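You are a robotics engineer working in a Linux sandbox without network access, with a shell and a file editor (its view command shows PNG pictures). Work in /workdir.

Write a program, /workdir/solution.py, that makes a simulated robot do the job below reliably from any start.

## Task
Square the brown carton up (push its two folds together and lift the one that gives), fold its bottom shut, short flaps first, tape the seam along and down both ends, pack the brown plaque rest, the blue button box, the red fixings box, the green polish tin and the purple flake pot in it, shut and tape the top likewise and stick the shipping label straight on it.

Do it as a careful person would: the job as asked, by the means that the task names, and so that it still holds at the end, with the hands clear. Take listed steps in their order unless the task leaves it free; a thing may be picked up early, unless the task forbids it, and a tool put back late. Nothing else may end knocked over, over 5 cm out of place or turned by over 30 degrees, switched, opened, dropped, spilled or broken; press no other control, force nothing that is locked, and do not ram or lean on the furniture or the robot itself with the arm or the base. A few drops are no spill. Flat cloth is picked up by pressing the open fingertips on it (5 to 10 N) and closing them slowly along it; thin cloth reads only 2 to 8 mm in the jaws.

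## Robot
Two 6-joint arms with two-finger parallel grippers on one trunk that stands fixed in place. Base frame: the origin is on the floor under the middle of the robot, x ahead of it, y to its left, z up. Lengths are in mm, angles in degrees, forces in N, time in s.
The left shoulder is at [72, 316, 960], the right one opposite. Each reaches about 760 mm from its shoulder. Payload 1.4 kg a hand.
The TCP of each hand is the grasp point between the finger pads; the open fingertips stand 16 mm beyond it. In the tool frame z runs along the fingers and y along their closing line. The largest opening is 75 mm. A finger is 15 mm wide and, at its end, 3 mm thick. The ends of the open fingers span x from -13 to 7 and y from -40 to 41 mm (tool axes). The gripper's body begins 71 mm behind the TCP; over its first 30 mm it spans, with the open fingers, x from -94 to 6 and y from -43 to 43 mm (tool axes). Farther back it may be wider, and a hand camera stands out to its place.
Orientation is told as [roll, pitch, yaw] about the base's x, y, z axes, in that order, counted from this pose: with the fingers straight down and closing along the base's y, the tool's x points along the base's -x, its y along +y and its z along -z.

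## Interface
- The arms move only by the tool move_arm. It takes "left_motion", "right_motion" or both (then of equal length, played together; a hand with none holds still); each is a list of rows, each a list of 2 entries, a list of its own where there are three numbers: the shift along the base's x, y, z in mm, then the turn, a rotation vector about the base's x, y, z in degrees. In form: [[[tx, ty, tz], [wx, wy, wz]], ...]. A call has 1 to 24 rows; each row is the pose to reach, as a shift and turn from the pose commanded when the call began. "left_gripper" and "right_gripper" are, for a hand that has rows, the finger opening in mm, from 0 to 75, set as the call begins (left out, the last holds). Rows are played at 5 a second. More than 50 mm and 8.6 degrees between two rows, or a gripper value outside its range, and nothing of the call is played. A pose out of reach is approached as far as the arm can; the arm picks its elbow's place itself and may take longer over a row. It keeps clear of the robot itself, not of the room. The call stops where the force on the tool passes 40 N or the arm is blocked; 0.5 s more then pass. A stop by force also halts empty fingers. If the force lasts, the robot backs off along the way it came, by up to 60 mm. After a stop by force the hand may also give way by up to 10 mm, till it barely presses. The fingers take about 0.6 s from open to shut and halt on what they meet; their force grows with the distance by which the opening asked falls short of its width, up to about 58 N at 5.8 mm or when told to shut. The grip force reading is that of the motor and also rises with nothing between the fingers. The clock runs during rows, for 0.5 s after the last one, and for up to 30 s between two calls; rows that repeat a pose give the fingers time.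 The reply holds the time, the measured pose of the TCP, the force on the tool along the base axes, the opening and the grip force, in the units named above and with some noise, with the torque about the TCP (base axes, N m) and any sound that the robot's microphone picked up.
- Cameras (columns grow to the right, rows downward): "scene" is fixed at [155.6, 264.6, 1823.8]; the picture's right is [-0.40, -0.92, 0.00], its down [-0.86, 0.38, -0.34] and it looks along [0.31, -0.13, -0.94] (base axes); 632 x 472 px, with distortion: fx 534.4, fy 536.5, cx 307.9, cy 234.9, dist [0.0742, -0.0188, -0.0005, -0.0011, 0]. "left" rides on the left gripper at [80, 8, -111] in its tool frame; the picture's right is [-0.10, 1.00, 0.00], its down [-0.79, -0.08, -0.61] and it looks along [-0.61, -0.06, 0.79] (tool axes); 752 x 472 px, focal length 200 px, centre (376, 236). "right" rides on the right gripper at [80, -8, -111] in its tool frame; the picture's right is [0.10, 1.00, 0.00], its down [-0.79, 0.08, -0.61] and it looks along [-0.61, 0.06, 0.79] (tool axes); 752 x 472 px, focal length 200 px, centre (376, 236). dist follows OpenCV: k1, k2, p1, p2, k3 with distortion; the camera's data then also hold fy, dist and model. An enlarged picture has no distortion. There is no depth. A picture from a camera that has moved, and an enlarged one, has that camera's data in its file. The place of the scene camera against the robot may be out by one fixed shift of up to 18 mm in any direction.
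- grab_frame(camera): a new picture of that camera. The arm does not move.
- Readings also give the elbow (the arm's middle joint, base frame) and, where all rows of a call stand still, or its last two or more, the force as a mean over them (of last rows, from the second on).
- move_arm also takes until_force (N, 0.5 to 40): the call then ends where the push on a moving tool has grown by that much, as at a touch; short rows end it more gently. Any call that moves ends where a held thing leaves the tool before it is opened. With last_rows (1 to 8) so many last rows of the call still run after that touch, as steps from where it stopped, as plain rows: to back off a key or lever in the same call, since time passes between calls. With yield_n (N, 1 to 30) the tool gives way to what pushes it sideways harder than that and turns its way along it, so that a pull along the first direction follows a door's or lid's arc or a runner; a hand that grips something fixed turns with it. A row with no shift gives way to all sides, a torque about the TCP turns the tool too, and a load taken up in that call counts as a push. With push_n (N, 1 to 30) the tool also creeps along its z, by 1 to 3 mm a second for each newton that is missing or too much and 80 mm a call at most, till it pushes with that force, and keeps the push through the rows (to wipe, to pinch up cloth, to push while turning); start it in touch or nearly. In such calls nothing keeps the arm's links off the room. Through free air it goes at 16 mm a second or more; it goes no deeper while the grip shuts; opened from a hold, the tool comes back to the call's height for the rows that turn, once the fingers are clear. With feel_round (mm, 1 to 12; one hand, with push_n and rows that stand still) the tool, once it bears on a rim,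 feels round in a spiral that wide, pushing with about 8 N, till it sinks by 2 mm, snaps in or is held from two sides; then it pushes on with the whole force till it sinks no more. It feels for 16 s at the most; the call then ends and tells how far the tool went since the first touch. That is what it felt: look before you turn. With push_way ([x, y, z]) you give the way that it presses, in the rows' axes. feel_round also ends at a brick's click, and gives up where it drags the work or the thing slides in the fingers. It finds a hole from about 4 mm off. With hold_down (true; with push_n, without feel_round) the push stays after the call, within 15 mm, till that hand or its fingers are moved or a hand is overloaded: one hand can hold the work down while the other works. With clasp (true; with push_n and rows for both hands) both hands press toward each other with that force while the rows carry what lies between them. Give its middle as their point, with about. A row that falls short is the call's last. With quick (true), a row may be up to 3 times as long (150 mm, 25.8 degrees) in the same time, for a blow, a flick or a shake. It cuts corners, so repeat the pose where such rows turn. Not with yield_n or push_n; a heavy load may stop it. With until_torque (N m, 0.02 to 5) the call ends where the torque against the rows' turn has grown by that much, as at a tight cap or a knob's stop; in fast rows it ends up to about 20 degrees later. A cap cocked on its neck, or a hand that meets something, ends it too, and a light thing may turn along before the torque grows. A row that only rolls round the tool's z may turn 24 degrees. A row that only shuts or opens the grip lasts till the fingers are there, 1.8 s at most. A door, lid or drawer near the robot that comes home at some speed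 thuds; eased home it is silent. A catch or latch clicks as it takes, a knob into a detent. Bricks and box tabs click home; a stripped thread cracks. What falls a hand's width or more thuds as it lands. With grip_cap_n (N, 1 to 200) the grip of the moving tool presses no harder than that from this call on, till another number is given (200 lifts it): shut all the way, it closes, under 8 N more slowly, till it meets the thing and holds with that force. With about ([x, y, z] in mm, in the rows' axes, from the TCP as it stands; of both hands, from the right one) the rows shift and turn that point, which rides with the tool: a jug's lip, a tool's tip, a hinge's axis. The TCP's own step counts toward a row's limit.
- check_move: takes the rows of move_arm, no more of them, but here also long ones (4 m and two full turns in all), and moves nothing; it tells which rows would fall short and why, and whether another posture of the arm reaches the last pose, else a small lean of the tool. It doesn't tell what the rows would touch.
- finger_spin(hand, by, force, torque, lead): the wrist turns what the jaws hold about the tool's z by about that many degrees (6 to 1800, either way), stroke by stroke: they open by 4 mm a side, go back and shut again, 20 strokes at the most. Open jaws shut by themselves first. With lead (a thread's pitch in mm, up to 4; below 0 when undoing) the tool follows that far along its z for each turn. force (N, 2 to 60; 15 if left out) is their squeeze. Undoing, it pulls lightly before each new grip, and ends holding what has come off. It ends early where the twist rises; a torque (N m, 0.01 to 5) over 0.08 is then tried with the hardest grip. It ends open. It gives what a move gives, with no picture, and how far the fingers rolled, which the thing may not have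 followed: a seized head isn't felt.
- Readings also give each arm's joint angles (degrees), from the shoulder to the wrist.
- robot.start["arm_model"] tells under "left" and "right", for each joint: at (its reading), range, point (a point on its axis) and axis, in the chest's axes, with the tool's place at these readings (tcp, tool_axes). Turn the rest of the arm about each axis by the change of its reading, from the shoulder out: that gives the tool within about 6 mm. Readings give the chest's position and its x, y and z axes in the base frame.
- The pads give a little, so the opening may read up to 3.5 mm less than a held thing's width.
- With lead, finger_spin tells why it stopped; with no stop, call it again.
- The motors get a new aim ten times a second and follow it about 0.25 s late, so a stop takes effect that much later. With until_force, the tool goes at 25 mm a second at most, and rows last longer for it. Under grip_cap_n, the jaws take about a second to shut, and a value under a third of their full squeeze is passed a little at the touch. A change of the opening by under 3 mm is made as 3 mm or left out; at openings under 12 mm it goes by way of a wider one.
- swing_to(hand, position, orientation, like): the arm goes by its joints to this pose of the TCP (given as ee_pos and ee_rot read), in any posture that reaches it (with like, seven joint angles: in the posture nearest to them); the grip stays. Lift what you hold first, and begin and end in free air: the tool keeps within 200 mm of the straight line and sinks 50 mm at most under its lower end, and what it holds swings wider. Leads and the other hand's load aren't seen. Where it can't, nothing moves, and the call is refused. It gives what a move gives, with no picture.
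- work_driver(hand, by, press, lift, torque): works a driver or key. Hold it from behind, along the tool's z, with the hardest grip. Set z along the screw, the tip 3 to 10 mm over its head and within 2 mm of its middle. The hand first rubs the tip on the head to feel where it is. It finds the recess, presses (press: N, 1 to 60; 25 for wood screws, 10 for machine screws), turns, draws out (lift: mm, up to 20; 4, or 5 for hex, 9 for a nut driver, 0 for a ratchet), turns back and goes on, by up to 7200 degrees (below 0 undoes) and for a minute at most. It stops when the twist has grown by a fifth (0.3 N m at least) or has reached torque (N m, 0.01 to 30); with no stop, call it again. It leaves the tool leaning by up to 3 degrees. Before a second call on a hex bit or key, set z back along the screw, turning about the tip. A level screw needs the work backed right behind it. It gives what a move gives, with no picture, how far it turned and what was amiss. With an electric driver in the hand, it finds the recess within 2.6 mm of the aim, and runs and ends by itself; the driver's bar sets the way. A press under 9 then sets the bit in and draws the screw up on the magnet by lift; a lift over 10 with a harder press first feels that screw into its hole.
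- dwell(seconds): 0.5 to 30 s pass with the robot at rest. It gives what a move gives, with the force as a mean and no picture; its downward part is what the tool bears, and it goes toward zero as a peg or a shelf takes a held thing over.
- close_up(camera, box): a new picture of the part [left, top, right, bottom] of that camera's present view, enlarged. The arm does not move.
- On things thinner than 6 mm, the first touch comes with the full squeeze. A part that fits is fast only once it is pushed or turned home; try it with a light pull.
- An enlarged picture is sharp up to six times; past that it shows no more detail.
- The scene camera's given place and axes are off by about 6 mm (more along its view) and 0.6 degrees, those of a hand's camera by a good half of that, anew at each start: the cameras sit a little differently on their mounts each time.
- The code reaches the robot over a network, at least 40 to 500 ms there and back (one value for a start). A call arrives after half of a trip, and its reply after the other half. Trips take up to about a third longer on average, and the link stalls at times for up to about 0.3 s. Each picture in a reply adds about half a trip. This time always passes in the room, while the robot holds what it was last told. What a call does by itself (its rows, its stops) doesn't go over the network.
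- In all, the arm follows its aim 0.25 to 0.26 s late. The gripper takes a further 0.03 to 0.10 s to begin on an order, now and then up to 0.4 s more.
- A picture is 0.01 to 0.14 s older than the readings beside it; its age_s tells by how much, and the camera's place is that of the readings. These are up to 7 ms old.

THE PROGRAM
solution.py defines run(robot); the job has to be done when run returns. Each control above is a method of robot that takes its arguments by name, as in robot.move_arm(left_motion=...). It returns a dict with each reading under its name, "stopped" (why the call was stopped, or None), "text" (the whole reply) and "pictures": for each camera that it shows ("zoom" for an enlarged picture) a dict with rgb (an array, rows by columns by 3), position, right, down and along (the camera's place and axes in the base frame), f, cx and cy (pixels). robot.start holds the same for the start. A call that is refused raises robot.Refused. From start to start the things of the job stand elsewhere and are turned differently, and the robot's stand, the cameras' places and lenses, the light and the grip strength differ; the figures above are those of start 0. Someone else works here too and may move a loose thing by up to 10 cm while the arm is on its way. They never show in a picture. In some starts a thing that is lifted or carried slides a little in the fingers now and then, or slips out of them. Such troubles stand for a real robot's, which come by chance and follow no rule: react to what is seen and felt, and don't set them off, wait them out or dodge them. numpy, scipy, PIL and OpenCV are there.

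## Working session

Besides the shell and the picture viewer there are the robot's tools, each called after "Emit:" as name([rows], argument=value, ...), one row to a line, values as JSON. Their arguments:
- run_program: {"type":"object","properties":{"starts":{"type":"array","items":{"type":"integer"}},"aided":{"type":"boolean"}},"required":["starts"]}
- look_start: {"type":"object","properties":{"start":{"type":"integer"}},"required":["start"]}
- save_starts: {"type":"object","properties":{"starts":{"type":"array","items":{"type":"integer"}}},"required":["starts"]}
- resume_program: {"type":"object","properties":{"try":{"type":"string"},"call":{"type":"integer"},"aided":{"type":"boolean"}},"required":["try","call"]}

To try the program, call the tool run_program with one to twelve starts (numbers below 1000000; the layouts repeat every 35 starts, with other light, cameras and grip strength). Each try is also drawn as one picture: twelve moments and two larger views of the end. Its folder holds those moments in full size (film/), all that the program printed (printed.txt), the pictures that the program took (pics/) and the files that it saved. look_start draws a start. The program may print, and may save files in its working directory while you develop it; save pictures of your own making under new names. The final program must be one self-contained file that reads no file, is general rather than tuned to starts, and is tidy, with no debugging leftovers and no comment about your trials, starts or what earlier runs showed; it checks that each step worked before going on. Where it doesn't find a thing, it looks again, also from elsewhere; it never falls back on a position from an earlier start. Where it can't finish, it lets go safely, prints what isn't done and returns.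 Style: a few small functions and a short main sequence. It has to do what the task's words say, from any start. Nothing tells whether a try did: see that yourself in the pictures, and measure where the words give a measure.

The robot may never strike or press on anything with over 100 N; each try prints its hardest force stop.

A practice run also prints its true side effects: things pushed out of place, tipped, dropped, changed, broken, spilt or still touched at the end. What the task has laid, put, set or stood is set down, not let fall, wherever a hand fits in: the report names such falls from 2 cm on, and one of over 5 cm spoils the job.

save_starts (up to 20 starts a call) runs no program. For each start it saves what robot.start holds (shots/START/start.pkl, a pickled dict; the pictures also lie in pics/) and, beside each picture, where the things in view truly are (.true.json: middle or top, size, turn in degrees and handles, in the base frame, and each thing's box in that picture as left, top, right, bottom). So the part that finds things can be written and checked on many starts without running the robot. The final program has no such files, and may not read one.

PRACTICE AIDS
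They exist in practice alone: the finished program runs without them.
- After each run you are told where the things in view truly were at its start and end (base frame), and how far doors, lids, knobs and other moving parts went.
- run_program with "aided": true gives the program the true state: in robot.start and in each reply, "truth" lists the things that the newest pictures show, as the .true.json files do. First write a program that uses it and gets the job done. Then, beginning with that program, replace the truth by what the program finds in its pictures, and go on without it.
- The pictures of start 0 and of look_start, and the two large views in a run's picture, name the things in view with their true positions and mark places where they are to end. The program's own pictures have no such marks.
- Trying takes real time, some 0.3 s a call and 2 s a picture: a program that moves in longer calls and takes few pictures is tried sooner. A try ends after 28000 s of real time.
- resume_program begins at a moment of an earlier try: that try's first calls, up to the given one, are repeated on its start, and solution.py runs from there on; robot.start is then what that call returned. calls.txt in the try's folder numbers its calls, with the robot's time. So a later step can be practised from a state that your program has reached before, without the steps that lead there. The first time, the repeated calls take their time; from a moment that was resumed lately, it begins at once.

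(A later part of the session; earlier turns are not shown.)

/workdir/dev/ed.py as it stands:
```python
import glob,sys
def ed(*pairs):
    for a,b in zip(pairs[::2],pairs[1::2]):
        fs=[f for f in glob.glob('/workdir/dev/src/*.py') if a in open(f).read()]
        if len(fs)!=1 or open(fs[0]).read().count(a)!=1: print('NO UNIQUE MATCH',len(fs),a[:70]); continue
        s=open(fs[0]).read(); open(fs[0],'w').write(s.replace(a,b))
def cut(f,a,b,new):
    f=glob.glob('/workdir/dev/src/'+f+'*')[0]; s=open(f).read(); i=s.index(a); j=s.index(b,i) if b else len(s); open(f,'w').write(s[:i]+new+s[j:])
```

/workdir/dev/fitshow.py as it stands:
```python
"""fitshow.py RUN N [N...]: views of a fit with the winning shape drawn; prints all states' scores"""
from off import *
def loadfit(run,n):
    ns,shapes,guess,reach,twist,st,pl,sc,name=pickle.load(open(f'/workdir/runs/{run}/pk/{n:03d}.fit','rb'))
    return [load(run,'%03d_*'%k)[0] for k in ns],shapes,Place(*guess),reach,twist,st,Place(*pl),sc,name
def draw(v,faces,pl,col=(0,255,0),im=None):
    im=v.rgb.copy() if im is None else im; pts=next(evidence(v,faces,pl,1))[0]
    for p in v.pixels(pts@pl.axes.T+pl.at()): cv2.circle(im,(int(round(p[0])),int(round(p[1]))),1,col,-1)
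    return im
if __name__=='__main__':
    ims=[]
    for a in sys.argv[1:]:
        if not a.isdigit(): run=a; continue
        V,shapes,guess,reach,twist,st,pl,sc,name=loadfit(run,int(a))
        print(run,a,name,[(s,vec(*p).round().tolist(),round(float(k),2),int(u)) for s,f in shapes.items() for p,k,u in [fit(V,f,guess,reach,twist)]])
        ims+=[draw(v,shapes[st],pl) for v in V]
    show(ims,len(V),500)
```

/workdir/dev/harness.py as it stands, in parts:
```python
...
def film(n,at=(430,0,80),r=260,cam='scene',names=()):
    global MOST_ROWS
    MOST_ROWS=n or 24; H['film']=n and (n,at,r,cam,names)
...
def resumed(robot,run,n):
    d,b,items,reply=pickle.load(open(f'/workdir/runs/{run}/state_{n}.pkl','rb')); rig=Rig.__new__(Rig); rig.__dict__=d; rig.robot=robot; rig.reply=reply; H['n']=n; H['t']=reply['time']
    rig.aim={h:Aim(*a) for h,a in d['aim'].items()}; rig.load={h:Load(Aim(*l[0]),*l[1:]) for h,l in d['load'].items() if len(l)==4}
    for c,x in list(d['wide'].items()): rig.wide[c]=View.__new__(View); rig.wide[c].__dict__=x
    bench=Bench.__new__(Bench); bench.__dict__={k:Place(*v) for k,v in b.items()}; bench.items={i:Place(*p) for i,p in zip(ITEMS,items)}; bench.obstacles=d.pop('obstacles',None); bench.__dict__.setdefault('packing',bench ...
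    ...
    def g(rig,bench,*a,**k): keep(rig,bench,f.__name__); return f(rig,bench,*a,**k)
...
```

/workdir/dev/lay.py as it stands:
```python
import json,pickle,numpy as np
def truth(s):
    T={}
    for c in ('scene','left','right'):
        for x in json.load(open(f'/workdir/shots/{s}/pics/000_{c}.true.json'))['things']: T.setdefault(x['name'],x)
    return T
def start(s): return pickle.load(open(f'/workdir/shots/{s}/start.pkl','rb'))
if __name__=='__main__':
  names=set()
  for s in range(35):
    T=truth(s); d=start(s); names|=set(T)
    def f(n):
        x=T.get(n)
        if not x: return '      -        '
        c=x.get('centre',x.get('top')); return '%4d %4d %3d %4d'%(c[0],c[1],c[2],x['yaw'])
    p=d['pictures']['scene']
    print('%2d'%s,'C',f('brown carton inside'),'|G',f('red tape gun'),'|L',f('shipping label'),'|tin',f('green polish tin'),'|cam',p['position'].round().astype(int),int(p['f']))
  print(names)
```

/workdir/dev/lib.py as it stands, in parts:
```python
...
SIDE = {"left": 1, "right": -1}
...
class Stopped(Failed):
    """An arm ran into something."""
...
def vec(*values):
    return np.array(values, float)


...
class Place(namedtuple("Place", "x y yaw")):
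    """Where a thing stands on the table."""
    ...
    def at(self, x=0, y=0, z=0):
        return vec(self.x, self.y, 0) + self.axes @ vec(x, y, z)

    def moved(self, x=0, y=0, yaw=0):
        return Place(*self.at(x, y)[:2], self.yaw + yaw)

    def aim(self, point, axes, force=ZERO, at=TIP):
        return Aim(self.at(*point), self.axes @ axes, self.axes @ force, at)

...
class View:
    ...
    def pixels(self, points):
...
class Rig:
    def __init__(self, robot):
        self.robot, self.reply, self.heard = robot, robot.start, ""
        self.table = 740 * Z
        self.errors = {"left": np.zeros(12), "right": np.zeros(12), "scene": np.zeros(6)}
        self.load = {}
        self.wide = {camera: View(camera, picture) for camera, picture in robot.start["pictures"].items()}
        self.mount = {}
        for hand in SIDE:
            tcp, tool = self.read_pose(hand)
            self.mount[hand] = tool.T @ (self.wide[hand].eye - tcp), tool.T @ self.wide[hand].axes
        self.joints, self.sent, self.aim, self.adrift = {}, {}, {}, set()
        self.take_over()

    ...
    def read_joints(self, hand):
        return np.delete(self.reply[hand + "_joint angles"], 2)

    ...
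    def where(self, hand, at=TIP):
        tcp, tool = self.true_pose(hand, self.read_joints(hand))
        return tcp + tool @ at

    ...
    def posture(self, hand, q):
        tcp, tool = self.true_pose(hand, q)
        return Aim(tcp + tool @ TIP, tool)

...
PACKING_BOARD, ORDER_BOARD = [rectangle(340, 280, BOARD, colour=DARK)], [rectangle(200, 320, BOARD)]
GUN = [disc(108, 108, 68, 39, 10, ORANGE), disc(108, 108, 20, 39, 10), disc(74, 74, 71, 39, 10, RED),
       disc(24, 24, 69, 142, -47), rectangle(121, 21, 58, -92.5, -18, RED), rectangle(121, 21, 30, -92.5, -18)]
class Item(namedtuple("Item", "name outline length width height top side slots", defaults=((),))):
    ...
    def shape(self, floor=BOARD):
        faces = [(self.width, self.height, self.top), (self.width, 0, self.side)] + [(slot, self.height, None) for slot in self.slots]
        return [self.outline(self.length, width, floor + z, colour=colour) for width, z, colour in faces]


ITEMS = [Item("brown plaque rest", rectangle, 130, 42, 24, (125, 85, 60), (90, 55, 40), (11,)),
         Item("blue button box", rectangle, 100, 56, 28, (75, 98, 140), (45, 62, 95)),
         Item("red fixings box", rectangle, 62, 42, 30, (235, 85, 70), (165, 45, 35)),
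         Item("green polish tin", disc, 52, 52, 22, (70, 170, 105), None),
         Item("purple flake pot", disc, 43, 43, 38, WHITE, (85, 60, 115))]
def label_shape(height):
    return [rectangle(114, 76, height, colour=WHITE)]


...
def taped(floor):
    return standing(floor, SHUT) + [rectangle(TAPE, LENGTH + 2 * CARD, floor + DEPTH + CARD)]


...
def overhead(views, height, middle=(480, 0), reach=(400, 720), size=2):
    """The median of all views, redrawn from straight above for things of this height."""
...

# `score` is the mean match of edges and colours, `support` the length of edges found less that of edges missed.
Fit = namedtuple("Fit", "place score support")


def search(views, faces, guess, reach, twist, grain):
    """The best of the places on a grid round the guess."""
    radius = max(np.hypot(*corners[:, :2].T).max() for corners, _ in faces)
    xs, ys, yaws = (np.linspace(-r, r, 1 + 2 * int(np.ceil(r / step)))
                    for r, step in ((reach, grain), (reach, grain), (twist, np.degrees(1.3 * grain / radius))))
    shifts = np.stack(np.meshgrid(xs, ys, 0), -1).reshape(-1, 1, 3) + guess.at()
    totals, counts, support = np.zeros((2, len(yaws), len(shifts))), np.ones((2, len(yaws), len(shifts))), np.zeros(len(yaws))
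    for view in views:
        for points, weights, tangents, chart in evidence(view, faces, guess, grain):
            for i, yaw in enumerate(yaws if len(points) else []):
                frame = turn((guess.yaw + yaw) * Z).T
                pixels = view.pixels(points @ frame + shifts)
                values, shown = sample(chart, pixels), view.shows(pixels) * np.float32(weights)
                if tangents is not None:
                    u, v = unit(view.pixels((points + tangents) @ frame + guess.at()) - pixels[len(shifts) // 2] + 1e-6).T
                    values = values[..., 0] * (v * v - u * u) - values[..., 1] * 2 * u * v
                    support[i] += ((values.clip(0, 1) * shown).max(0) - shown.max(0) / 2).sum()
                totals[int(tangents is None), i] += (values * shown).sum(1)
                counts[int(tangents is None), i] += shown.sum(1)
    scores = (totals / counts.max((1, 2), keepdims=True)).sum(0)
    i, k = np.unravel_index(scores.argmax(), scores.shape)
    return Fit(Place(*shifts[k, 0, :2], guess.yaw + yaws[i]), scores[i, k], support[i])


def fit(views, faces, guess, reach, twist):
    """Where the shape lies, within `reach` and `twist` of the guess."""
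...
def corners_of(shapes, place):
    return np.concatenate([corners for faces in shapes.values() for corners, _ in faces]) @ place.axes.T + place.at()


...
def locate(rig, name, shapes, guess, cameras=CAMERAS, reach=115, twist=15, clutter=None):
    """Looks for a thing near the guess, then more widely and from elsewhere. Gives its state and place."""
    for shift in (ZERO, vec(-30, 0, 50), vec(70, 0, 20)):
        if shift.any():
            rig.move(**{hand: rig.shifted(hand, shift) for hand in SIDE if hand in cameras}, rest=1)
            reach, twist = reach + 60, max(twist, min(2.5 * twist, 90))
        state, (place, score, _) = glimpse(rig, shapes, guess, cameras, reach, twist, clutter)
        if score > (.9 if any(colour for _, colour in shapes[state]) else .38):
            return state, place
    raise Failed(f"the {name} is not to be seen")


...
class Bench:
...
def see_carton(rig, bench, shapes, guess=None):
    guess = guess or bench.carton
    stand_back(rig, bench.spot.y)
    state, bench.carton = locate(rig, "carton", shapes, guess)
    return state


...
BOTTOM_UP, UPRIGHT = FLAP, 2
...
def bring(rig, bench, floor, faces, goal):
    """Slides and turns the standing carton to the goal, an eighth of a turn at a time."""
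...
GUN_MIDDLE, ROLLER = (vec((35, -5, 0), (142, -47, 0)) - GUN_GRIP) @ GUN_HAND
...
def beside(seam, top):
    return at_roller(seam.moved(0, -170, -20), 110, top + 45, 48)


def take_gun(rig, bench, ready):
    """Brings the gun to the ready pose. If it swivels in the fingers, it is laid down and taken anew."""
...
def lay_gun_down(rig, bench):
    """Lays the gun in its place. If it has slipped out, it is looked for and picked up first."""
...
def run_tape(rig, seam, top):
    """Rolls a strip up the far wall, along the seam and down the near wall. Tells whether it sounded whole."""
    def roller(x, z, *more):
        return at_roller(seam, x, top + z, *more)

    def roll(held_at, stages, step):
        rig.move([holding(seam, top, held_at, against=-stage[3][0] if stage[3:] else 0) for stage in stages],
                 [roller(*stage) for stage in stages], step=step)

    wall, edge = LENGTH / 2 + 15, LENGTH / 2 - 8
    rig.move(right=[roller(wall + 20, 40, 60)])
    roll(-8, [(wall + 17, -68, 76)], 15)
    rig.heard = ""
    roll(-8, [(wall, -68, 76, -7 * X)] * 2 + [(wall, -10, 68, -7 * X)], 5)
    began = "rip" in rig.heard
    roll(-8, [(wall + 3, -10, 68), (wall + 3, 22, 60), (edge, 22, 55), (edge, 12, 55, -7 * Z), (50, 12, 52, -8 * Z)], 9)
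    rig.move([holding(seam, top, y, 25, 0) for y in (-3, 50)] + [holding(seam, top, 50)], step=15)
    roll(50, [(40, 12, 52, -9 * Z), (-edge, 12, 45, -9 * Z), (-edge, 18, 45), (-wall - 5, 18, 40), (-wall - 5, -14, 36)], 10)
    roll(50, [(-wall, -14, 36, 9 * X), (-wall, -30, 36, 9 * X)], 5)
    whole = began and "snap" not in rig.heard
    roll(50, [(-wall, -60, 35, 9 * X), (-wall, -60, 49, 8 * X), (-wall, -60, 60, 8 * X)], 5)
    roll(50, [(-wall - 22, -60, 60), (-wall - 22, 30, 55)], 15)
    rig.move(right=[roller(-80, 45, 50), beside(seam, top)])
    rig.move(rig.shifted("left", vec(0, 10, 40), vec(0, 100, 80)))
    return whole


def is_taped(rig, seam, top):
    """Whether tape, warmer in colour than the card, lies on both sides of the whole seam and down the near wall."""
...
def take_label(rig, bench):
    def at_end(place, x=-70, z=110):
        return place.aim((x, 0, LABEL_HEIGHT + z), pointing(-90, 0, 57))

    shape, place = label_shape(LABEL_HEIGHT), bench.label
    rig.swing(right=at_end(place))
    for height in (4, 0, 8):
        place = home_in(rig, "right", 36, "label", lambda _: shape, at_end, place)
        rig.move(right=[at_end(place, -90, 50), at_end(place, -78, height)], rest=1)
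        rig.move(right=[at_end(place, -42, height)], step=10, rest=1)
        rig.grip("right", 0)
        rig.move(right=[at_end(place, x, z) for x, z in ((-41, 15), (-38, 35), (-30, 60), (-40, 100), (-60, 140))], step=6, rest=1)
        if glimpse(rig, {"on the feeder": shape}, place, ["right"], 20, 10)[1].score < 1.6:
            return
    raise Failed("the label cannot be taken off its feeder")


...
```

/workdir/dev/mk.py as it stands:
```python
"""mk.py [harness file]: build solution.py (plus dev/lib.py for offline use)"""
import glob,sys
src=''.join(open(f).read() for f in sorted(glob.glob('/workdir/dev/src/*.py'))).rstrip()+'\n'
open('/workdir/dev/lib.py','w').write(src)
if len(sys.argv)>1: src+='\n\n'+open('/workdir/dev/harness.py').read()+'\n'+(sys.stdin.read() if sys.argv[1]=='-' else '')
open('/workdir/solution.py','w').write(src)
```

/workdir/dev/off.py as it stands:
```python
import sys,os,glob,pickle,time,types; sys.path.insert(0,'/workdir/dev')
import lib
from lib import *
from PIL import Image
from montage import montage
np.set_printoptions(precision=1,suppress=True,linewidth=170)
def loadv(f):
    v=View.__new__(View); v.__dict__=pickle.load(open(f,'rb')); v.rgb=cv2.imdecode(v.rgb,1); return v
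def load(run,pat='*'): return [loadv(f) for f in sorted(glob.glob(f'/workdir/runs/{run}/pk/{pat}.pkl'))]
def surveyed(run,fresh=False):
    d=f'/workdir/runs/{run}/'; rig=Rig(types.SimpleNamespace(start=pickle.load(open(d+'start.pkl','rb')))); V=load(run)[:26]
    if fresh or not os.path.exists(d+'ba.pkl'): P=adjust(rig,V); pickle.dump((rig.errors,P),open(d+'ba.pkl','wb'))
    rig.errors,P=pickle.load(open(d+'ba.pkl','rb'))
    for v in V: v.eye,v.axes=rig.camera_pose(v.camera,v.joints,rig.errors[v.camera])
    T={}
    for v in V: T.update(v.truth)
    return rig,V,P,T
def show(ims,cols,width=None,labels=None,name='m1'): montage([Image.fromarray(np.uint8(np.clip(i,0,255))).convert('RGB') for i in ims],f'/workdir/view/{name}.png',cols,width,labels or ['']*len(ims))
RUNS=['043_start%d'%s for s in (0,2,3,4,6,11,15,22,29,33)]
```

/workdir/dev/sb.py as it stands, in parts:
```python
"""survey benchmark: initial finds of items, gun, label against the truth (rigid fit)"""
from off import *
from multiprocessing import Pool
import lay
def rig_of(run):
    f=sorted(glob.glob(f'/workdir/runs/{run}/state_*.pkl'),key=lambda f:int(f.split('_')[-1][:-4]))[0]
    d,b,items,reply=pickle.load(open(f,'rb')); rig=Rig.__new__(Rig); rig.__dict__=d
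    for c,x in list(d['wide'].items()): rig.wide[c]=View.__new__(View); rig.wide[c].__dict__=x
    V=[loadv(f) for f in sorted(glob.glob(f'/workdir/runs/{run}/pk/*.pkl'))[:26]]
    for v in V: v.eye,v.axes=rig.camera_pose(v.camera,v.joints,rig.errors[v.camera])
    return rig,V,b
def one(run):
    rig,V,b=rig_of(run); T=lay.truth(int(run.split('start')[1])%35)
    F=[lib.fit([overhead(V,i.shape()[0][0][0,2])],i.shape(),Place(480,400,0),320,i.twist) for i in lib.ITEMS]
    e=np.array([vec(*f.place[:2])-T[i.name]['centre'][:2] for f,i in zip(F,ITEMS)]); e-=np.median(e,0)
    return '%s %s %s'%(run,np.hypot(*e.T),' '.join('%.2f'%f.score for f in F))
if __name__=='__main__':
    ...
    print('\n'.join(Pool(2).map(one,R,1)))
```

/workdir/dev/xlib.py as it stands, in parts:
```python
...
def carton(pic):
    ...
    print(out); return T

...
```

```bash
cd /workdir; cat > R <<'E'
#!/usr/bin/env python3
"""./R runprefix: roller error (x,y,z) and force x after each run_tape call"""
import sys,glob,re
for d in sorted(glob.glob('/workdir/runs/'+sys.argv[1]+'*')):
    row=[]
    for l in list(open(d+'/log.txt'))+['==']:
        m=re.search(r'run_tape.* r \[.*?\] e\[(.*?)\] F\[(.*?)\]',l)
        if m: e=m[1].split(); row.append('%3s,%3s,%3s'%tuple(e))
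        elif l.startswith('==') and row: print(d.split('start')[1].rjust(3),'|'.join(row[1:9])); row=[]
E
chmod +x R; ./R 073
```

```text
 21  -2, -2,  5|  2, -2, -1| 12,  0, -2| -4, -3, 22| -2, -4, -5|  1, -5,  0|  2, 12, 22|  4, -3,  1
 21  -2, -2, 10| -5, -2, -9|  8,  4, -2| -3, -3, 20| -1, -6, -6|  0, -7, -7|  9,  5, 19|  4, -1,  1
 22  -2, -2,  8|  0, -1, -5| 13,  2, -1| -5, -2, 20| -6, -2, -5|  7, -5,  6|  8,  4, 16|  1,  0,  3
 23  -2, -2,  7|  0, -3, -9| 13,  2, -2| -6, -2, 12| -7, -1, -5|  6, -5,  5|  4,  4, 15| -1, -1,  1
 23  -1, -2,  7| -1, -1,-10| 10,  2, -4| -5,  0, 19|  0, -6, -8|  6, -5,  0|  7,  7, 16|  2,  0,  1
 24  -3,  0, 10| -1, -1, -5| 14,  2, -1| -6, -1, 20| -7, -3, -8|  6, -5,  5|  5,  4, 16|  1,  1,  3
 24  -2, -1,  7|  0, -2, -9|  8,  2, -2| -7,  0, 21| -1, -7, -8|  8, -6,  2|  9,  8, 17|  2,  1,  2
 25  -1, -3,  6| -1,  0, -5| 51,-21, -4| 90,  1, -6
 26  -2, -2,  7| -2, -3, -3| 13,  1, -2| -5, -3, 21| -5, -3, -4|  6, -5,  6|  7,  3, 15|  2, -1,  1
 26   0, -2,  8| -1, -3,-10| 10,  1, -3| -1, -4, 20|  0, -7, -9|  7, -6,  1|  8,  7, 18|  3, -2, -1
 27  -3, -6,  5| -3, -2, -8| 14,  2, -1| -6, -3, 20| -4, -1, -3|  4, -4,  7|  4,  6, 17|  0,  1,  3
 27   1, -2,  7| -1, -4,-10| 13,  1, -1| -5, -1, 10| -1, -4, -7|  6, -4,  5|  8,  8, 19|  1, -2,  0
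 28  -3, -2,  7|  0, -2, -8| 15,  2, -2| -6, -1, 13| -6, -2, -5|  6, -5,  4|  4,  6, 15|  1,  0,  3
 28  -1, -2,  8|  1, -3, -9| 10,  2, -2| -4, -3, 10| -3, -5, -8|  5, -3,  2|  7,  9, 18|  2,  0,  1
 29  -1, -3,  6| -1, -3, -8| 11,  2, -2| -5, -1, 22| -5, -3, -3|  7, -4,  8|  8,  4, 16|  0, -1,  0
 29  -2, -2,  8| -1, -3, -8| 15,  1, -2| -3, -1, 22|  2, -8, -6|  7, -7,  1| 10,  6, 18|  0,  0,  0
 30   2, -5,  5|  0, -3, -7| 20,  0,  1| -6, -2, 12| -6, -3, -4|  2, -6,  2|  5,  7, 22| -1,  0,  1
 30  -1, -2,  2|-11, -1, -6| 28,-21,-20|  8,  3, 34| 14,  6, 32| 45,-12, 46| 86,  3, 75|  3,  0,  2
 30   1, -2,  8|  3, -3, -7| 10,  2, -3| -6, -2, 12| -4, -2, -3|  8, -6,  8| 10,  1, 14|  3, -1,  2
 30  -4, -2,  2|  2, -3, -9| 10,  3, -2| -2, -4, 20|  2, -5, -5|  7, -5,  1|  9,  5, 18|  4, -2,  1
 31  -4, -2,  5| -1, -2, -8| 16,  0, -3| -6, -1, 19| -6, -2, -6|  7, -6,  5| 10,  5, 17| -1, -1,  2
 31  -1, -2, 10|  0, -3,-12|  6,  1, -4| -3, -2, 19|  0, -6, -9|  9, -5,  1| 16,  6, 19|  0, -2, -2
 31   1, -2,  8| -4, -3,-11| 10,  3, -1| -4, -4, 11| -1, -6, -8|  5, -7, -2|  7, 13, 22|  2,  0,  1
 32  -3, -1,  7| -4, -1, -5| 48,-22,-16| 13,  7, 40| 17, 11, 37| 49, -6, 51| 88, 17, 76|  3,  1,  2
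```

```bash
cd /workdir; grep -n "==\|Backing" runs/073_start22/log.txt | tail -8; ./G 073_start22 238 275 140
```

```text
157:== 197 t422 real 564 turn_over
168:== 209 t448 real 589 pack
169:== 209 t448 real 589 bring
180:== 223 t474 real 619 take_item
194:== 238 t507 real 652 take_item
208:== 253 t538 real 686 take_item
269:== 311 t640 real 769 failed
273:== 314 t645 real 772 end
SEE 238 t507 carton -40 [421.5 33.4 0.2] off [0.7 -0.7 -0.2] s0.81 cpu1 true [438 28 792] yaw -90 tilt 90 bt1 lt-40 rt-39 rw88
== 238 t507 real 652 take_item
 . 239 t512 home_in:778 l [362 518 31] e[2 -1 1] F[-2 -2 -2] w75
SEE 240 t512 blue button box at rest [358.1 518.3 60. ] off [-1.5 -0.7 0.8] s2.03 cpu1 true [379.0, 514.0, 769.0] yaw -121.0 tilt 0
 . 241 t516 take_item:1279 l [353 518 95] e[-5 0 5] F[0 0 0] w75
 . 242 t518 take_item:1280 l [356 519 33] e[-2 0 3] F[0 0 2] w75
 . 243 t521 take_item:1281 l [357 518 31] e[-1 0 1] F[0 0 0] w55
 . 244 t522 put_item:1295 l [360 520 236] e[2 2 -4] F[-1 0 -2] w55
 . 245 t527 put_item:1296 l [406 87 237] e[-4 -1 -1] F[-4 4 -3] w55
 . 246 t529 put_item:1297 l [395 89 51] e[-2 1 3] F[1 1 -1] w55
 . 247 t531 put_item:1298 l [397 89 25] e[0 1 3] F[-3 3 3] w55
 . 248 t533 put_item:1299 l [397 89 24] e[0 1 2] F[-1 2 1] w66
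 . 249 t535 put_item:1300 l [409 87 245] e[0 -1 -2] F[2 -2 2] w66
 . 250 t538 stand_back:571 l [327 302 369] e[-3 1 -1] F[2 0 2] w66 r [328 -240 368] e[-2 0 -2] F[-1 0 1] w0
SEE 253 t538 carton -40 [421.5 33.4 0.2] off [0. 0. 0.] s0.80 cpu1 true [438 28 792] yaw -90 tilt 90 bt1 lt-40 rt-39 rw88
== 253 t538 real 686 take_item
 . 254 t543 home_in:778 l [449 488 31] e[4 -2 1] F[-4 -2 -2] w66
SEE 255 t543 purple flake pot at rest [444.4 491.1 0. ] off [-1.5 0.7 0. ] s2.10 cpu0 true [465.0, 486.0, 774.0] yaw -121.0 tilt 0
 . 256 t545 take_item:1279 l [440 487 93] e[-5 -4 3] F[0 0 1] w66
 . 257 t547 take_item:1280 l [444 490 33] e[0 -1 3] F[0 0 2] w66
 . 258 t553 take_item:1281 l [444 491 31] e[0 -1 1] F[1 1 0] w0
 . 259 t555 take_item:1283 l [444 491 31] e[-1 0 1] F[1 1 0] w74
 . 260 t556 take_item:1284 l [452 495 220] e[8 4 0] F[-2 -1 -1] w74
 . 261 t558 home_in:778 l [442 489 29] e[-2 -3 -1] F[4 2 1] w66
SEE 262 t558 purple flake pot at rest [488.9 429.6 0. ] off [44.5 -61.6 0. ] s0.96 cpu0 true [375.0, 475.0, 774.0] yaw -123.0 tilt 0
 . 263 t559 home_in:778 l [487 427 29] e[-2 -2 -1] F[-3 -2 -1] w66
SEE 264 t559 purple flake pot at rest [488.9 428.9 0. ] off [0. -0.7 0. ] s1.05 cpu0 true [375.0, 475.0, 774.0] yaw -123.0 tilt 0
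 . 265 t562 take_item:1279 l [483 426 93] e[-6 -3 3] F[0 0 0] w66
 . 266 t564 take_item:1280 l [489 428 33] e[0 -1 3] F[-1 0 2] w66
 . 267 t566 take_item:1281 l [489 429 32] e[0 0 2] F[1 0 1] w52
 . 268 t568 take_item:1283 l [489 429 32] e[0 0 2] F[0 0 0] w75
 . 269 t570 take_item:1284 l [498 430 222] e[9 1 2] F[-4 -1 -1] w75
 . 270 t571 home_in:778 l [485 426 29] e[-4 -3 -1] F[5 1 2] w67
SEE 271 t571 purple flake pot at rest [489.7 430.2 0. ] off [0.8 1.3 0. ] s0.95 cpu0 true [375.0, 475.0, 774.0] yaw -123.0 tilt 0
 . 272 t573 take_item:1279 l [485 427 93] e[-5 -3 3] F[-1 0 2] w67
 . 273 t576 take_item:1280 l [490 429 32] e[0 -2 2] F[-1 -1 0] w67
 . 274 t578 take_item:1281 l [490 429 32] e[0 -1 2] F[4 0 3] w52
 . 275 t580 take_item:1283 l [492 429 33] e[2 -1 3] F[-4 0 0] w75
```

```bash
cd /workdir/dev; export OMP_NUM_THREADS=1; python mk.py; python - <<'E'
from fitshow import *
ims=[]
for n in (255,262,264):
    V,shapes,guess,reach,twist,st,pl,sc,name=loadfit('073_start22',n); ims.append(draw(V[0],shapes[st],pl))
    t=Place(354,480,0)
    for grain in (7,2.3,.7): print(n,grain,['%s %.2f'%(vec(*r.place),r.score) for p in (pl,t) for r in [search(V,shapes[st],p,8,0,grain)]])
show(ims,3,520)
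E
```

```text
255 7 ['[444.4 491.1   0. ] 3.24', '[362. 480.   0.] 0.64']
255 2.3 ['[444.4 491.1   0. ] 2.22', '[358. 488.   0.] 0.56']
255 0.7 ['[444.4 491.1   0. ] 2.10', '[357.3 488.    0. ] 0.56']
262 7 ['[488.9 429.6   0. ] 2.10', '[358. 480.   0.] 2.46']
262 2.3 ['[488.9 429.6   0. ] 1.18', '[356. 480.   0.] 1.80']
262 0.7 ['[488.9 429.6   0. ] 0.96', '[356.  479.3   0. ] 1.87']
264 7 ['[488.9 428.9   0. ] 2.50', '[362. 476.   0.] 2.08']
264 2.3 ['[488.9 428.9   0. ] 1.32', '[362. 476.   0.] 1.35']
264 0.7 ['[488.9 428.9   0. ] 1.05', '[356.  479.3   0. ] 1.14']
```

View /workdir/view/m1.png

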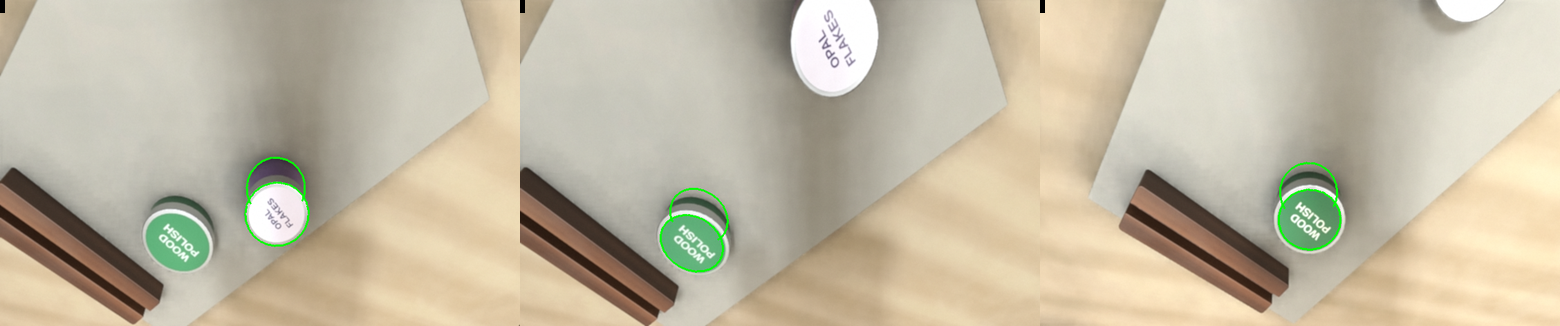

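```bash
cd /workdir/dev; export OMP_NUM_THREADS=1; python - <<'E'
from ed import *
ed('''    scores = (totals / counts.max((1, 2), keepdims=True)).sum(0)
''','''    edges, colours = totals / counts.max((1, 2), keepdims=True)
    scores = edges * (np.sqrt(colours) if any(colour for _, colour in faces) else 1)
''')
E
python mk.py; cat > ib2.py <<'E'
"""true and best false scores for items, gun, label in saved hand views"""
from fitshow import *
from multiprocessing import Pool
import lay
def cases():
    out=[]
    for d in sorted(glob.glob('/workdir/runs/07[3-9]*')):
        run=d.split('/')[-1]
        for f in sorted(glob.glob(d+'/pk/*.fit')):
            ns,shapes,guess,reach,twist,st,pl,sc,name=pickle.load(open(f,'rb'))
            if name!='carton' and not(run=='073_start22' and ns[-1]>265): out.append((run,ns[-1]))
    return out
def one(c):
    V,shapes,guess,reach,twist,st,pl,sc,name=loadfit(*c); r=lib.fit(V,shapes[st],guess,reach,twist); F=0
    if reach>100:
        for v in V: v.rgb=cv2.inpaint(v.rgb,cv2.dilate(cv2.fillConvexPoly(np.zeros(v.rgb.shape[:2],np.uint8),cv2.convexHull(np.int32(v.pixels(corners_of({0:shapes[st]},r.place)))),1),np.ones((15,15))),2,cv2.INPAINT_TELEA); del v.__dict__['edges']
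        F=lib.fit(V,shapes[st],guess,reach+50,twist).score
    return name+('' if reach>100 else ' %d'%reach),c[0][9:]+':%d'%c[1],r.score,F,np.linalg.norm(r.place.at()-pl.at())
if __name__=='__main__':
    cv2.setNumThreads(1); R=Pool(2).map(one,cases(),1)
    for n in sorted({r[0] for r in R}):
        K=[r for r in R if r[0]==n]
        print('%-17s n%d med %.2f'%(n,len(K),np.median([r[2] for r in K])),'low',*['%s=%.2f'%r[1:3] for r in sorted(K,key=lambda r:r[2])[:3]],'max %.2f'%max(r[2] for r in K),'| false',*['%s=%.2f'%(r[1],r[3]) for r in sorted(K,key=lambda r:-r[3])[:3]],'| moved',*['%s=%d'%(r[1],r[4]) for r in K if r[4]>3])
E
time python ib2.py
```

```text
blue button box   n18 med 0.92 low 28:282=0.54 21:281=0.67 30:328=0.71 max 1.31 | false 22:240=0.12 26:289=0.11 26:284=0.11 | moved
brown plaque rest n10 med 1.12 low 21:221=0.66 26:224=1.05 26:222=1.07 max 1.27 | false 23:251=0.27 29:215=0.24 27:221=0.23 | moved
green polish tin  n9 med 0.74 low 30:358=0.50 28:252=0.51 24:237=0.61 max 0.96 | false 26:239=0.05 31:214=0.04 23:221=0.04 | moved
label             n9 med 2.07 low 28:375=1.46 30:459=1.91 31:413=1.96 max 2.24 | false 21:374=0.82 29:354=0.58 24:346=0.52 | moved
label 20          n9 med 0.30 low 30:465=0.18 28:381=0.19 23:380=0.21 max 0.42 | false 21:380=0.00 23:380=0.00 24:352=0.00 | moved
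label 30          n9 med 0.78 low 21:397=0.45 30:482=0.64 24:370=0.66 max 1.15 | false 21:397=0.00 23:397=0.00 24:370=0.00 | moved
purple flake pot  n12 med 0.99 low 22:264=0.32 24:267=0.62 30:343=0.63 max 1.31 | false 22:255=0.33 22:262=0.28 30:343=0.25 | moved 22:262=141
red fixings box   n10 med 1.02 low 21:251=0.72 26:269=0.75 31:274=0.88 max 1.34 | false 30:313=0.08 24:207=0.04 22:225=0.03 | moved
tape gun          n27 med 0.90 low 25:158=0.04 25:155=0.05 25:152=0.06 max 1.08 | false 25:158=0.20 25:155=0.19 25:152=0.07 | moved 25:152=22 25:155=96 25:158=90
real	1m48.709s
user	3m26.345s
sys	0m8.112s
```

```bash
cd /workdir/dev; export OMP_NUM_THREADS=1; python - <<'E'
s=open('sb.py').read()
s=s.replace("    return '%s %s %s'%(run,np.hypot(*e.T),' '.join('%.2f'%f.score for f in F))","""    G=[lib.fit([overhead(V,sh[0][0][0,2])],sh,*a) for sh,a in ((PACKING_BOARD,(Place(470,-380,0),200,20)),(GUN,(Place(*b['board']),200,40)),(label_shape(90),(Place(*b['board']),150,15)))]
    return '%s %s %s | %s'%(run[9:],np.hypot(*e.T).round().astype(int),' '.join('%.1f'%f.score for f in F+G),[round(np.hypot(*(vec(*g.place)-b[k])[:2])) for g,k in zip(G,('board','gun','label'))])""")
open('sb.py','w').write(s)
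E
time python sb.py '070_*' '072_*' '073_*'
```

```text
0 [0 1 1 3 1] 1.1 0.7 0.7 0.6 2.0 0.9 1.3 2.0 | [0, 0, 0]
1 [2 3 2 0 2] 1.2 0.8 0.5 0.6 1.8 0.9 1.1 2.0 | [0, 0, 0]
10 [9 6 1 2 4] 1.2 0.7 0.4 0.8 1.5 1.0 1.1 2.1 | [0, 0, 0]
11 [2 1 1 2 1] 1.0 0.7 0.6 0.9 1.9 0.6 1.1 1.8 | [0, 0, 0]
13 [2 2 1 1 0] 0.8 0.9 0.7 0.9 1.9 1.0 1.0 2.0 | [0, 0, 0]
14 [1 2 2 0 1] 0.8 0.7 0.5 0.7 1.8 0.9 0.9 1.9 | [0, 0, 0]
19 [6 9 5 1 1] 1.0 0.5 0.4 0.5 1.9 0.8 0.8 1.7 | [0, 0, 0]
2 [3 1 1 1 0] 1.2 0.8 0.4 0.8 1.7 0.7 0.8 1.4 | [1, 0, 0]
3 [3 4 2 1 1] 0.9 0.6 0.9 0.8 1.7 1.0 1.0 1.8 | [0, 0, 0]
33 [3 0 1 2 0] 1.1 1.0 0.5 0.6 1.5 1.2 0.7 2.0 | [0, 0, 1]
5 [3 0 1 0 1] 0.9 1.0 0.8 0.8 1.7 0.9 0.7 1.8 | [0, 0, 0]
7 [ 4  4 15  2  2] 1.0 0.6 0.5 0.6 1.7 0.8 1.0 2.0 | [0, 0, 0]
12 [ 4  5 34  0  1] 1.1 0.5 0.6 0.5 1.6 0.8 1.1 2.0 | [0, 0, 0]
13 [2 2 1 0 0] 0.8 0.9 0.7 0.8 1.9 1.0 1.0 2.1 | [0, 0, 0]
15 [4 0 1 1 0] 1.2 1.0 0.8 0.7 1.7 1.1 0.9 2.0 | [0, 0, 0]
16 [4 4 2 2 2] 1.2 0.7 0.7 0.8 1.9 1.0 0.8 2.0 | [0, 0, 0]
17 [1 2 1 2 0] 0.8 1.1 0.7 0.8 1.4 1.0 1.0 1.8 | [0, 0, 0]
18 [1 2 3 1 1] 0.8 1.1 0.3 0.8 1.7 1.2 1.0 2.1 | [0, 0, 0]
2 [3 1 1 1 0] 1.2 0.8 0.5 0.8 1.7 0.6 0.8 1.5 | [0, 0, 0]
20 [4 2 1 2 0] 1.2 0.8 0.8 0.7 1.7 0.9 1.1 2.1 | [0, 0, 0]
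4 [8 2 1 1 0] 1.0 0.9 0.5 0.6 1.6 1.0 0.8 1.8 | [0, 1, 0]
6 [ 4  2 28  2  0] 1.0 1.0 0.4 0.8 1.7 0.7 1.1 2.1 | [0, 0, 0]
8 [8 3 2 4 0] 1.0 0.8 0.5 0.8 2.0 0.9 1.0 2.1 | [0, 1, 0]
9 [2 2 1 0 1] 1.0 0.7 0.6 0.8 1.7 1.0 1.2 2.0 | [0, 0, 0]
21 [ 5  7 22  2  0] 0.6 0.6 0.4 0.6 1.2 0.9 0.7 1.9 | [0, 0, 0]
22 [2 2 1 1 1] 1.0 0.9 0.5 0.7 1.7 0.8 0.9 1.8 | [1, 0, 0]
23 [4 2 1 1 1] 1.0 0.9 0.5 0.8 1.6 0.8 1.0 1.8 | [0, 0, 0]
24 [1 5 3 2 0] 0.7 0.5 0.5 0.5 1.1 0.8 1.1 2.0 | [0, 0, 0]
25 [1 1 4 2 2] 0.9 0.8 0.5 0.7 1.8 1.2 0.9 2.2 | [0, 1, 0]
26 [6 3 5 1 1] 0.7 0.9 0.3 0.7 1.7 1.1 0.8 1.7 | [0, 0, 0]
27 [ 1  2 30  1  2] 0.9 0.9 0.6 0.8 1.5 0.8 1.1 2.0 | [0, 0, 0]
28 [1 1 1 5 0] 1.1 0.5 0.5 0.4 1.2 0.7 1.1 1.8 | [0, 0, 0]
29 [2 2 0 3 3] 0.8 0.9 0.4 0.8 1.8 0.9 1.0 2.1 | [0, 0, 0]
30 [5 4 4 4 1] 1.3 1.0 1.0 0.6 1.7 1.0 0.9 1.9 | [0, 0, 0]
31 [4 2 0 0 2] 0.9 0.6 0.4 0.7 1.6 0.9 0.8 2.0 | [0, 0, 0]
32 [ 8  5 24  4  0] 0.7 0.9 0.3 0.7 1.3 0.9 0.9 1.7 | [0, 0, 0]
real	4m28.648s
user	8m26.385s
sys	0m23.224s
```

```bash
cd /workdir/dev; export OMP_NUM_THREADS=1; python - <<'E'
from sb import *
from fitshow import draw
ims=[]
for run in ('072_start12','073_start27','072_start6','073_start32','073_start21'):
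    rig,V,b=rig_of(run); i=ITEMS[2]; o=overhead(V,45); f=fit([o],i.shape(),Place(480,400,0),320,90); c=o.pixels(f.place.at(z=45)); im=o.rgb.copy()
    cv2.polylines(im,[np.int32(o.pixels(corners_of({0:i.shape()[:1]},f.place)).round())],True,(0,255,0))
    ims.append(cv2.resize(cv2.getRectSubPix(im,(100,100),(float(c[0]),float(c[1]))),None,fx=3,fy=3))
show(ims,5,300)
E
```

```text
(no output)
```

View /workdir/view/m1.png

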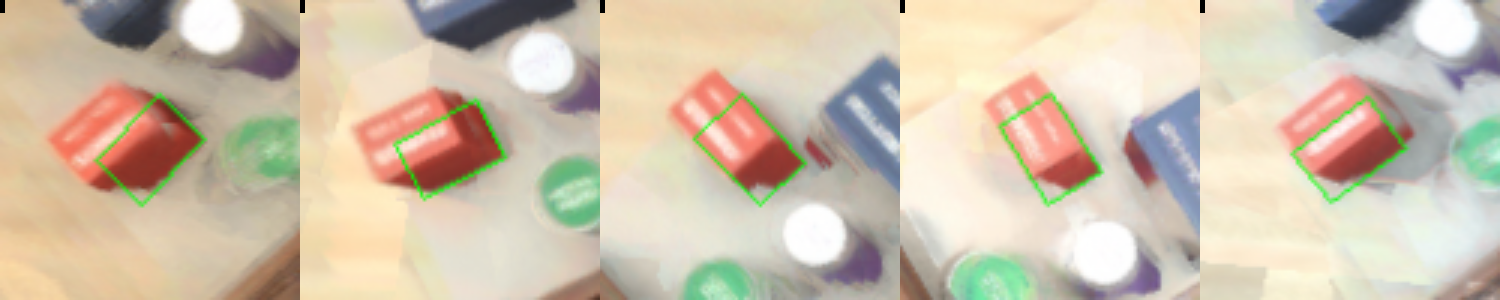

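```bash
cd /workdir/dev; export OMP_NUM_THREADS=1; python - <<'E'
from ed import *
ed('(235, 85, 70)','(240, 108, 92)')
E
python mk.py; python - <<'E'
from sb import *
import ib2
def red(run):
    rig,V,b=rig_of(run); i=ITEMS[2]; T=lay.truth(int(run.split('start')[1])%35); f=fit([overhead(V,45)],i.shape(),Place(480,400,0),320,90)
    items=pickle.load(open(sorted(glob.glob(f'/workdir/runs/{run}/state_*.pkl'),key=lambda f:int(f.split('_')[-1][:-4]))[0],'rb'))[2]
    return round(np.hypot(*(vec(*f.place[:2])-items[4][:2]-T[i.name]['centre'][:2]+T[ITEMS[4].name]['centre'][:2])))
cv2.setNumThreads(1); print(Pool(2).map(red,[d.split('/')[-1] for d in sorted(glob.glob('/workdir/runs/07[023]_*'))],1))
C=[c for c in ib2.cases() if pickle.load(open('/workdir/runs/%s/pk/%03d.fit'%c,'rb'))[-1] in('red fixings box','tape gun')]
R=Pool(2).map(ib2.one,C,1)
for n in ('red','tape'): print(n,sorted(round(float(r[2]),2) for r in R if r[0].startswith(n)),max(r[3] for r in R if r[0].startswith(n)))
E
```

```text
[2, 3, 6, 2, 1, 3, 6, 1, 3, 1, 2, 2, 2, 1, 2, 3, 1, 3, 2, 1, 1, 4, 2, 1, 21, 2, 1, 3, 4, 1, 4, 1, 3, 4, 2, 7]
red [0.72, 0.75, 0.88, 0.9, 0.98, 1.06, 1.08, 1.18, 1.22, 1.34] 0.08431072361478067
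tape [0.04, 0.05, 0.06, 0.77, 0.79, 0.82, 0.82, 0.83, 0.83, 0.84, 0.84, 0.87, 0.87, 0.9, 0.91, 0.94, 0.94, 0.95, 0.96, 0.97, 0.98, 0.98, 0.99, 0.99, 1.06, 1.07, 1.08] 0.1989887654437228
```

```bash
cd /workdir; cat dev/wall.py dev/tabs.py
```

```text
"""wall.py RUNPREFIX start:fitN[:floor] ...: near wall and top of the carton redrawn from the right camera"""
from off import *
ims=[];tops=[];L=[]
for a in sys.argv[2:]:
    r,n=a.split(':'); n=int(n); run=sys.argv[1]+'_start'+r
    v=load(run,'%03d_*'%n)[0]
    ns,shapes,guess,reach,twist,st,pl,sc,name=pickle.load(open(f'/workdir/runs/{run}/pk/{n:03d}.fit','rb'))
    top=list(shapes.values())[0][0][0][0,2]+4
    s=Place(*pl).moved(yaw=90); Yy=np.arange(90,-90,-.75)
    g=np.array([[s.at(x,y,top) for y in Yy] for x in np.arange(130,-124,-1.5)]+[[s.at(-124,y,top+z) for y in Yy] for z in np.arange(0,-100,-.75)])
    im=sample(v.rgb,v.pixels(g)); im[170::13,:6]=255; ims.append(im); L.append(a)
show(ims,min(6,len(ims)),240,L)
"""tabs.py RUNPREFIX: both bottom tabs (far above, near below) when the carton has been turned back"""
from off import *
import re
ims=[];L=[]
for d in sorted(glob.glob(f'/workdir/runs/{sys.argv[1]}_*')):
    t=open(d+'/log.txt').read(); run=d.split('/')[-1]
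    m=re.search(r'== \d+ .*stand_upright(?:.|\n)*?== (\d+) .*turn_over',t)
    if not m: continue
    n=int(m[1]); pl=Place(*pickle.load(open(f'{d}/pk/{n:03d}.fit','rb'))[6]); P=[]
    for k,s in ((n-1,1),(n,-1)):
        v=load(run,'%03d_*'%k)[0]; g=np.array([[pl.at(x,124*s,190+z) for x in np.arange(60,-60,-.75)] for z in np.arange(10,-90,-.75)])
        im=sample(v.rgb,v.pixels(g)).astype(float); im=np.clip((im/np.median(im[30:],(0,1))-1)*200+128,0,255); im[13::13,:6]=255; P.append(im)
    ims.append(np.vstack(P)); L.append(run[9:])
show(ims,min(12,len(ims)),125,L)
```

```bash
cd /workdir/dev; export OMP_NUM_THREADS=1
python - <<'E'
from ed import *
ed('''        if score > (.9 if any(colour for _, colour in shapes[state]) else .38):''','''        if score > LEAST_SCORE:''',
'''# `score` is the mean match of edges and colours, `support` the length of edges found less that of edges missed.
Fit = namedtuple("Fit", "place score support")
''','''# `score` tells how well edges and colours match, `support` is the length of edges found less that of edges missed.
Fit = namedtuple("Fit", "place score support")
LEAST_SCORE = .38
''',
'''[1].score < 1.6:''','''[1].score < .9:''',
'''        for hand in SIDE:
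            back, up = -50''','''        for hand in reversed(SIDE):
            self.aim[hand] = self.posture(hand, self.read_joints(hand))
            back, up = -50''',
'''                 [roller(*stage) for stage in stages], step=step)
''','''                 [roller(*stage) for stage in stages], step=step)
        if np.linalg.norm(rig.where("right", ROLLER) - rig.aim["right"].point) > 35:
            raise Stopped("the tape gun has caught on the carton")
''',
'''(wall + 3, 22, 60), (edge, 22, 55), (edge, 12, 55, -7 * Z), (50, 12, 52, -8 * Z)], 9)''',
'''(wall + 3, 24, 60), (102, 24, 55), (96, 12, 55, -7 * Z), (50, 12, 52, -8 * Z)], 9)''')
E
python mk.py - <<'E'
def main(robot):
    rig,bench=resumed(robot,'073_start32',130); seam=bench.carton.moved(yaw=90); top=190
    take_gun(rig,bench,beside(seam,top)); film(4,(560,-30,170),150)
    print(run_tape(rig,seam,top)); film(0); lay_gun_down(rig,bench); see_carton(rig,bench,{90:taped(85)}); is_taped(rig,bench.carton.moved(yaw=90),top)
    bring(rig, bench, BOTTOM_UP, taped(BOTTOM_UP), bench.turning)
E
```

```text
(no output)
```

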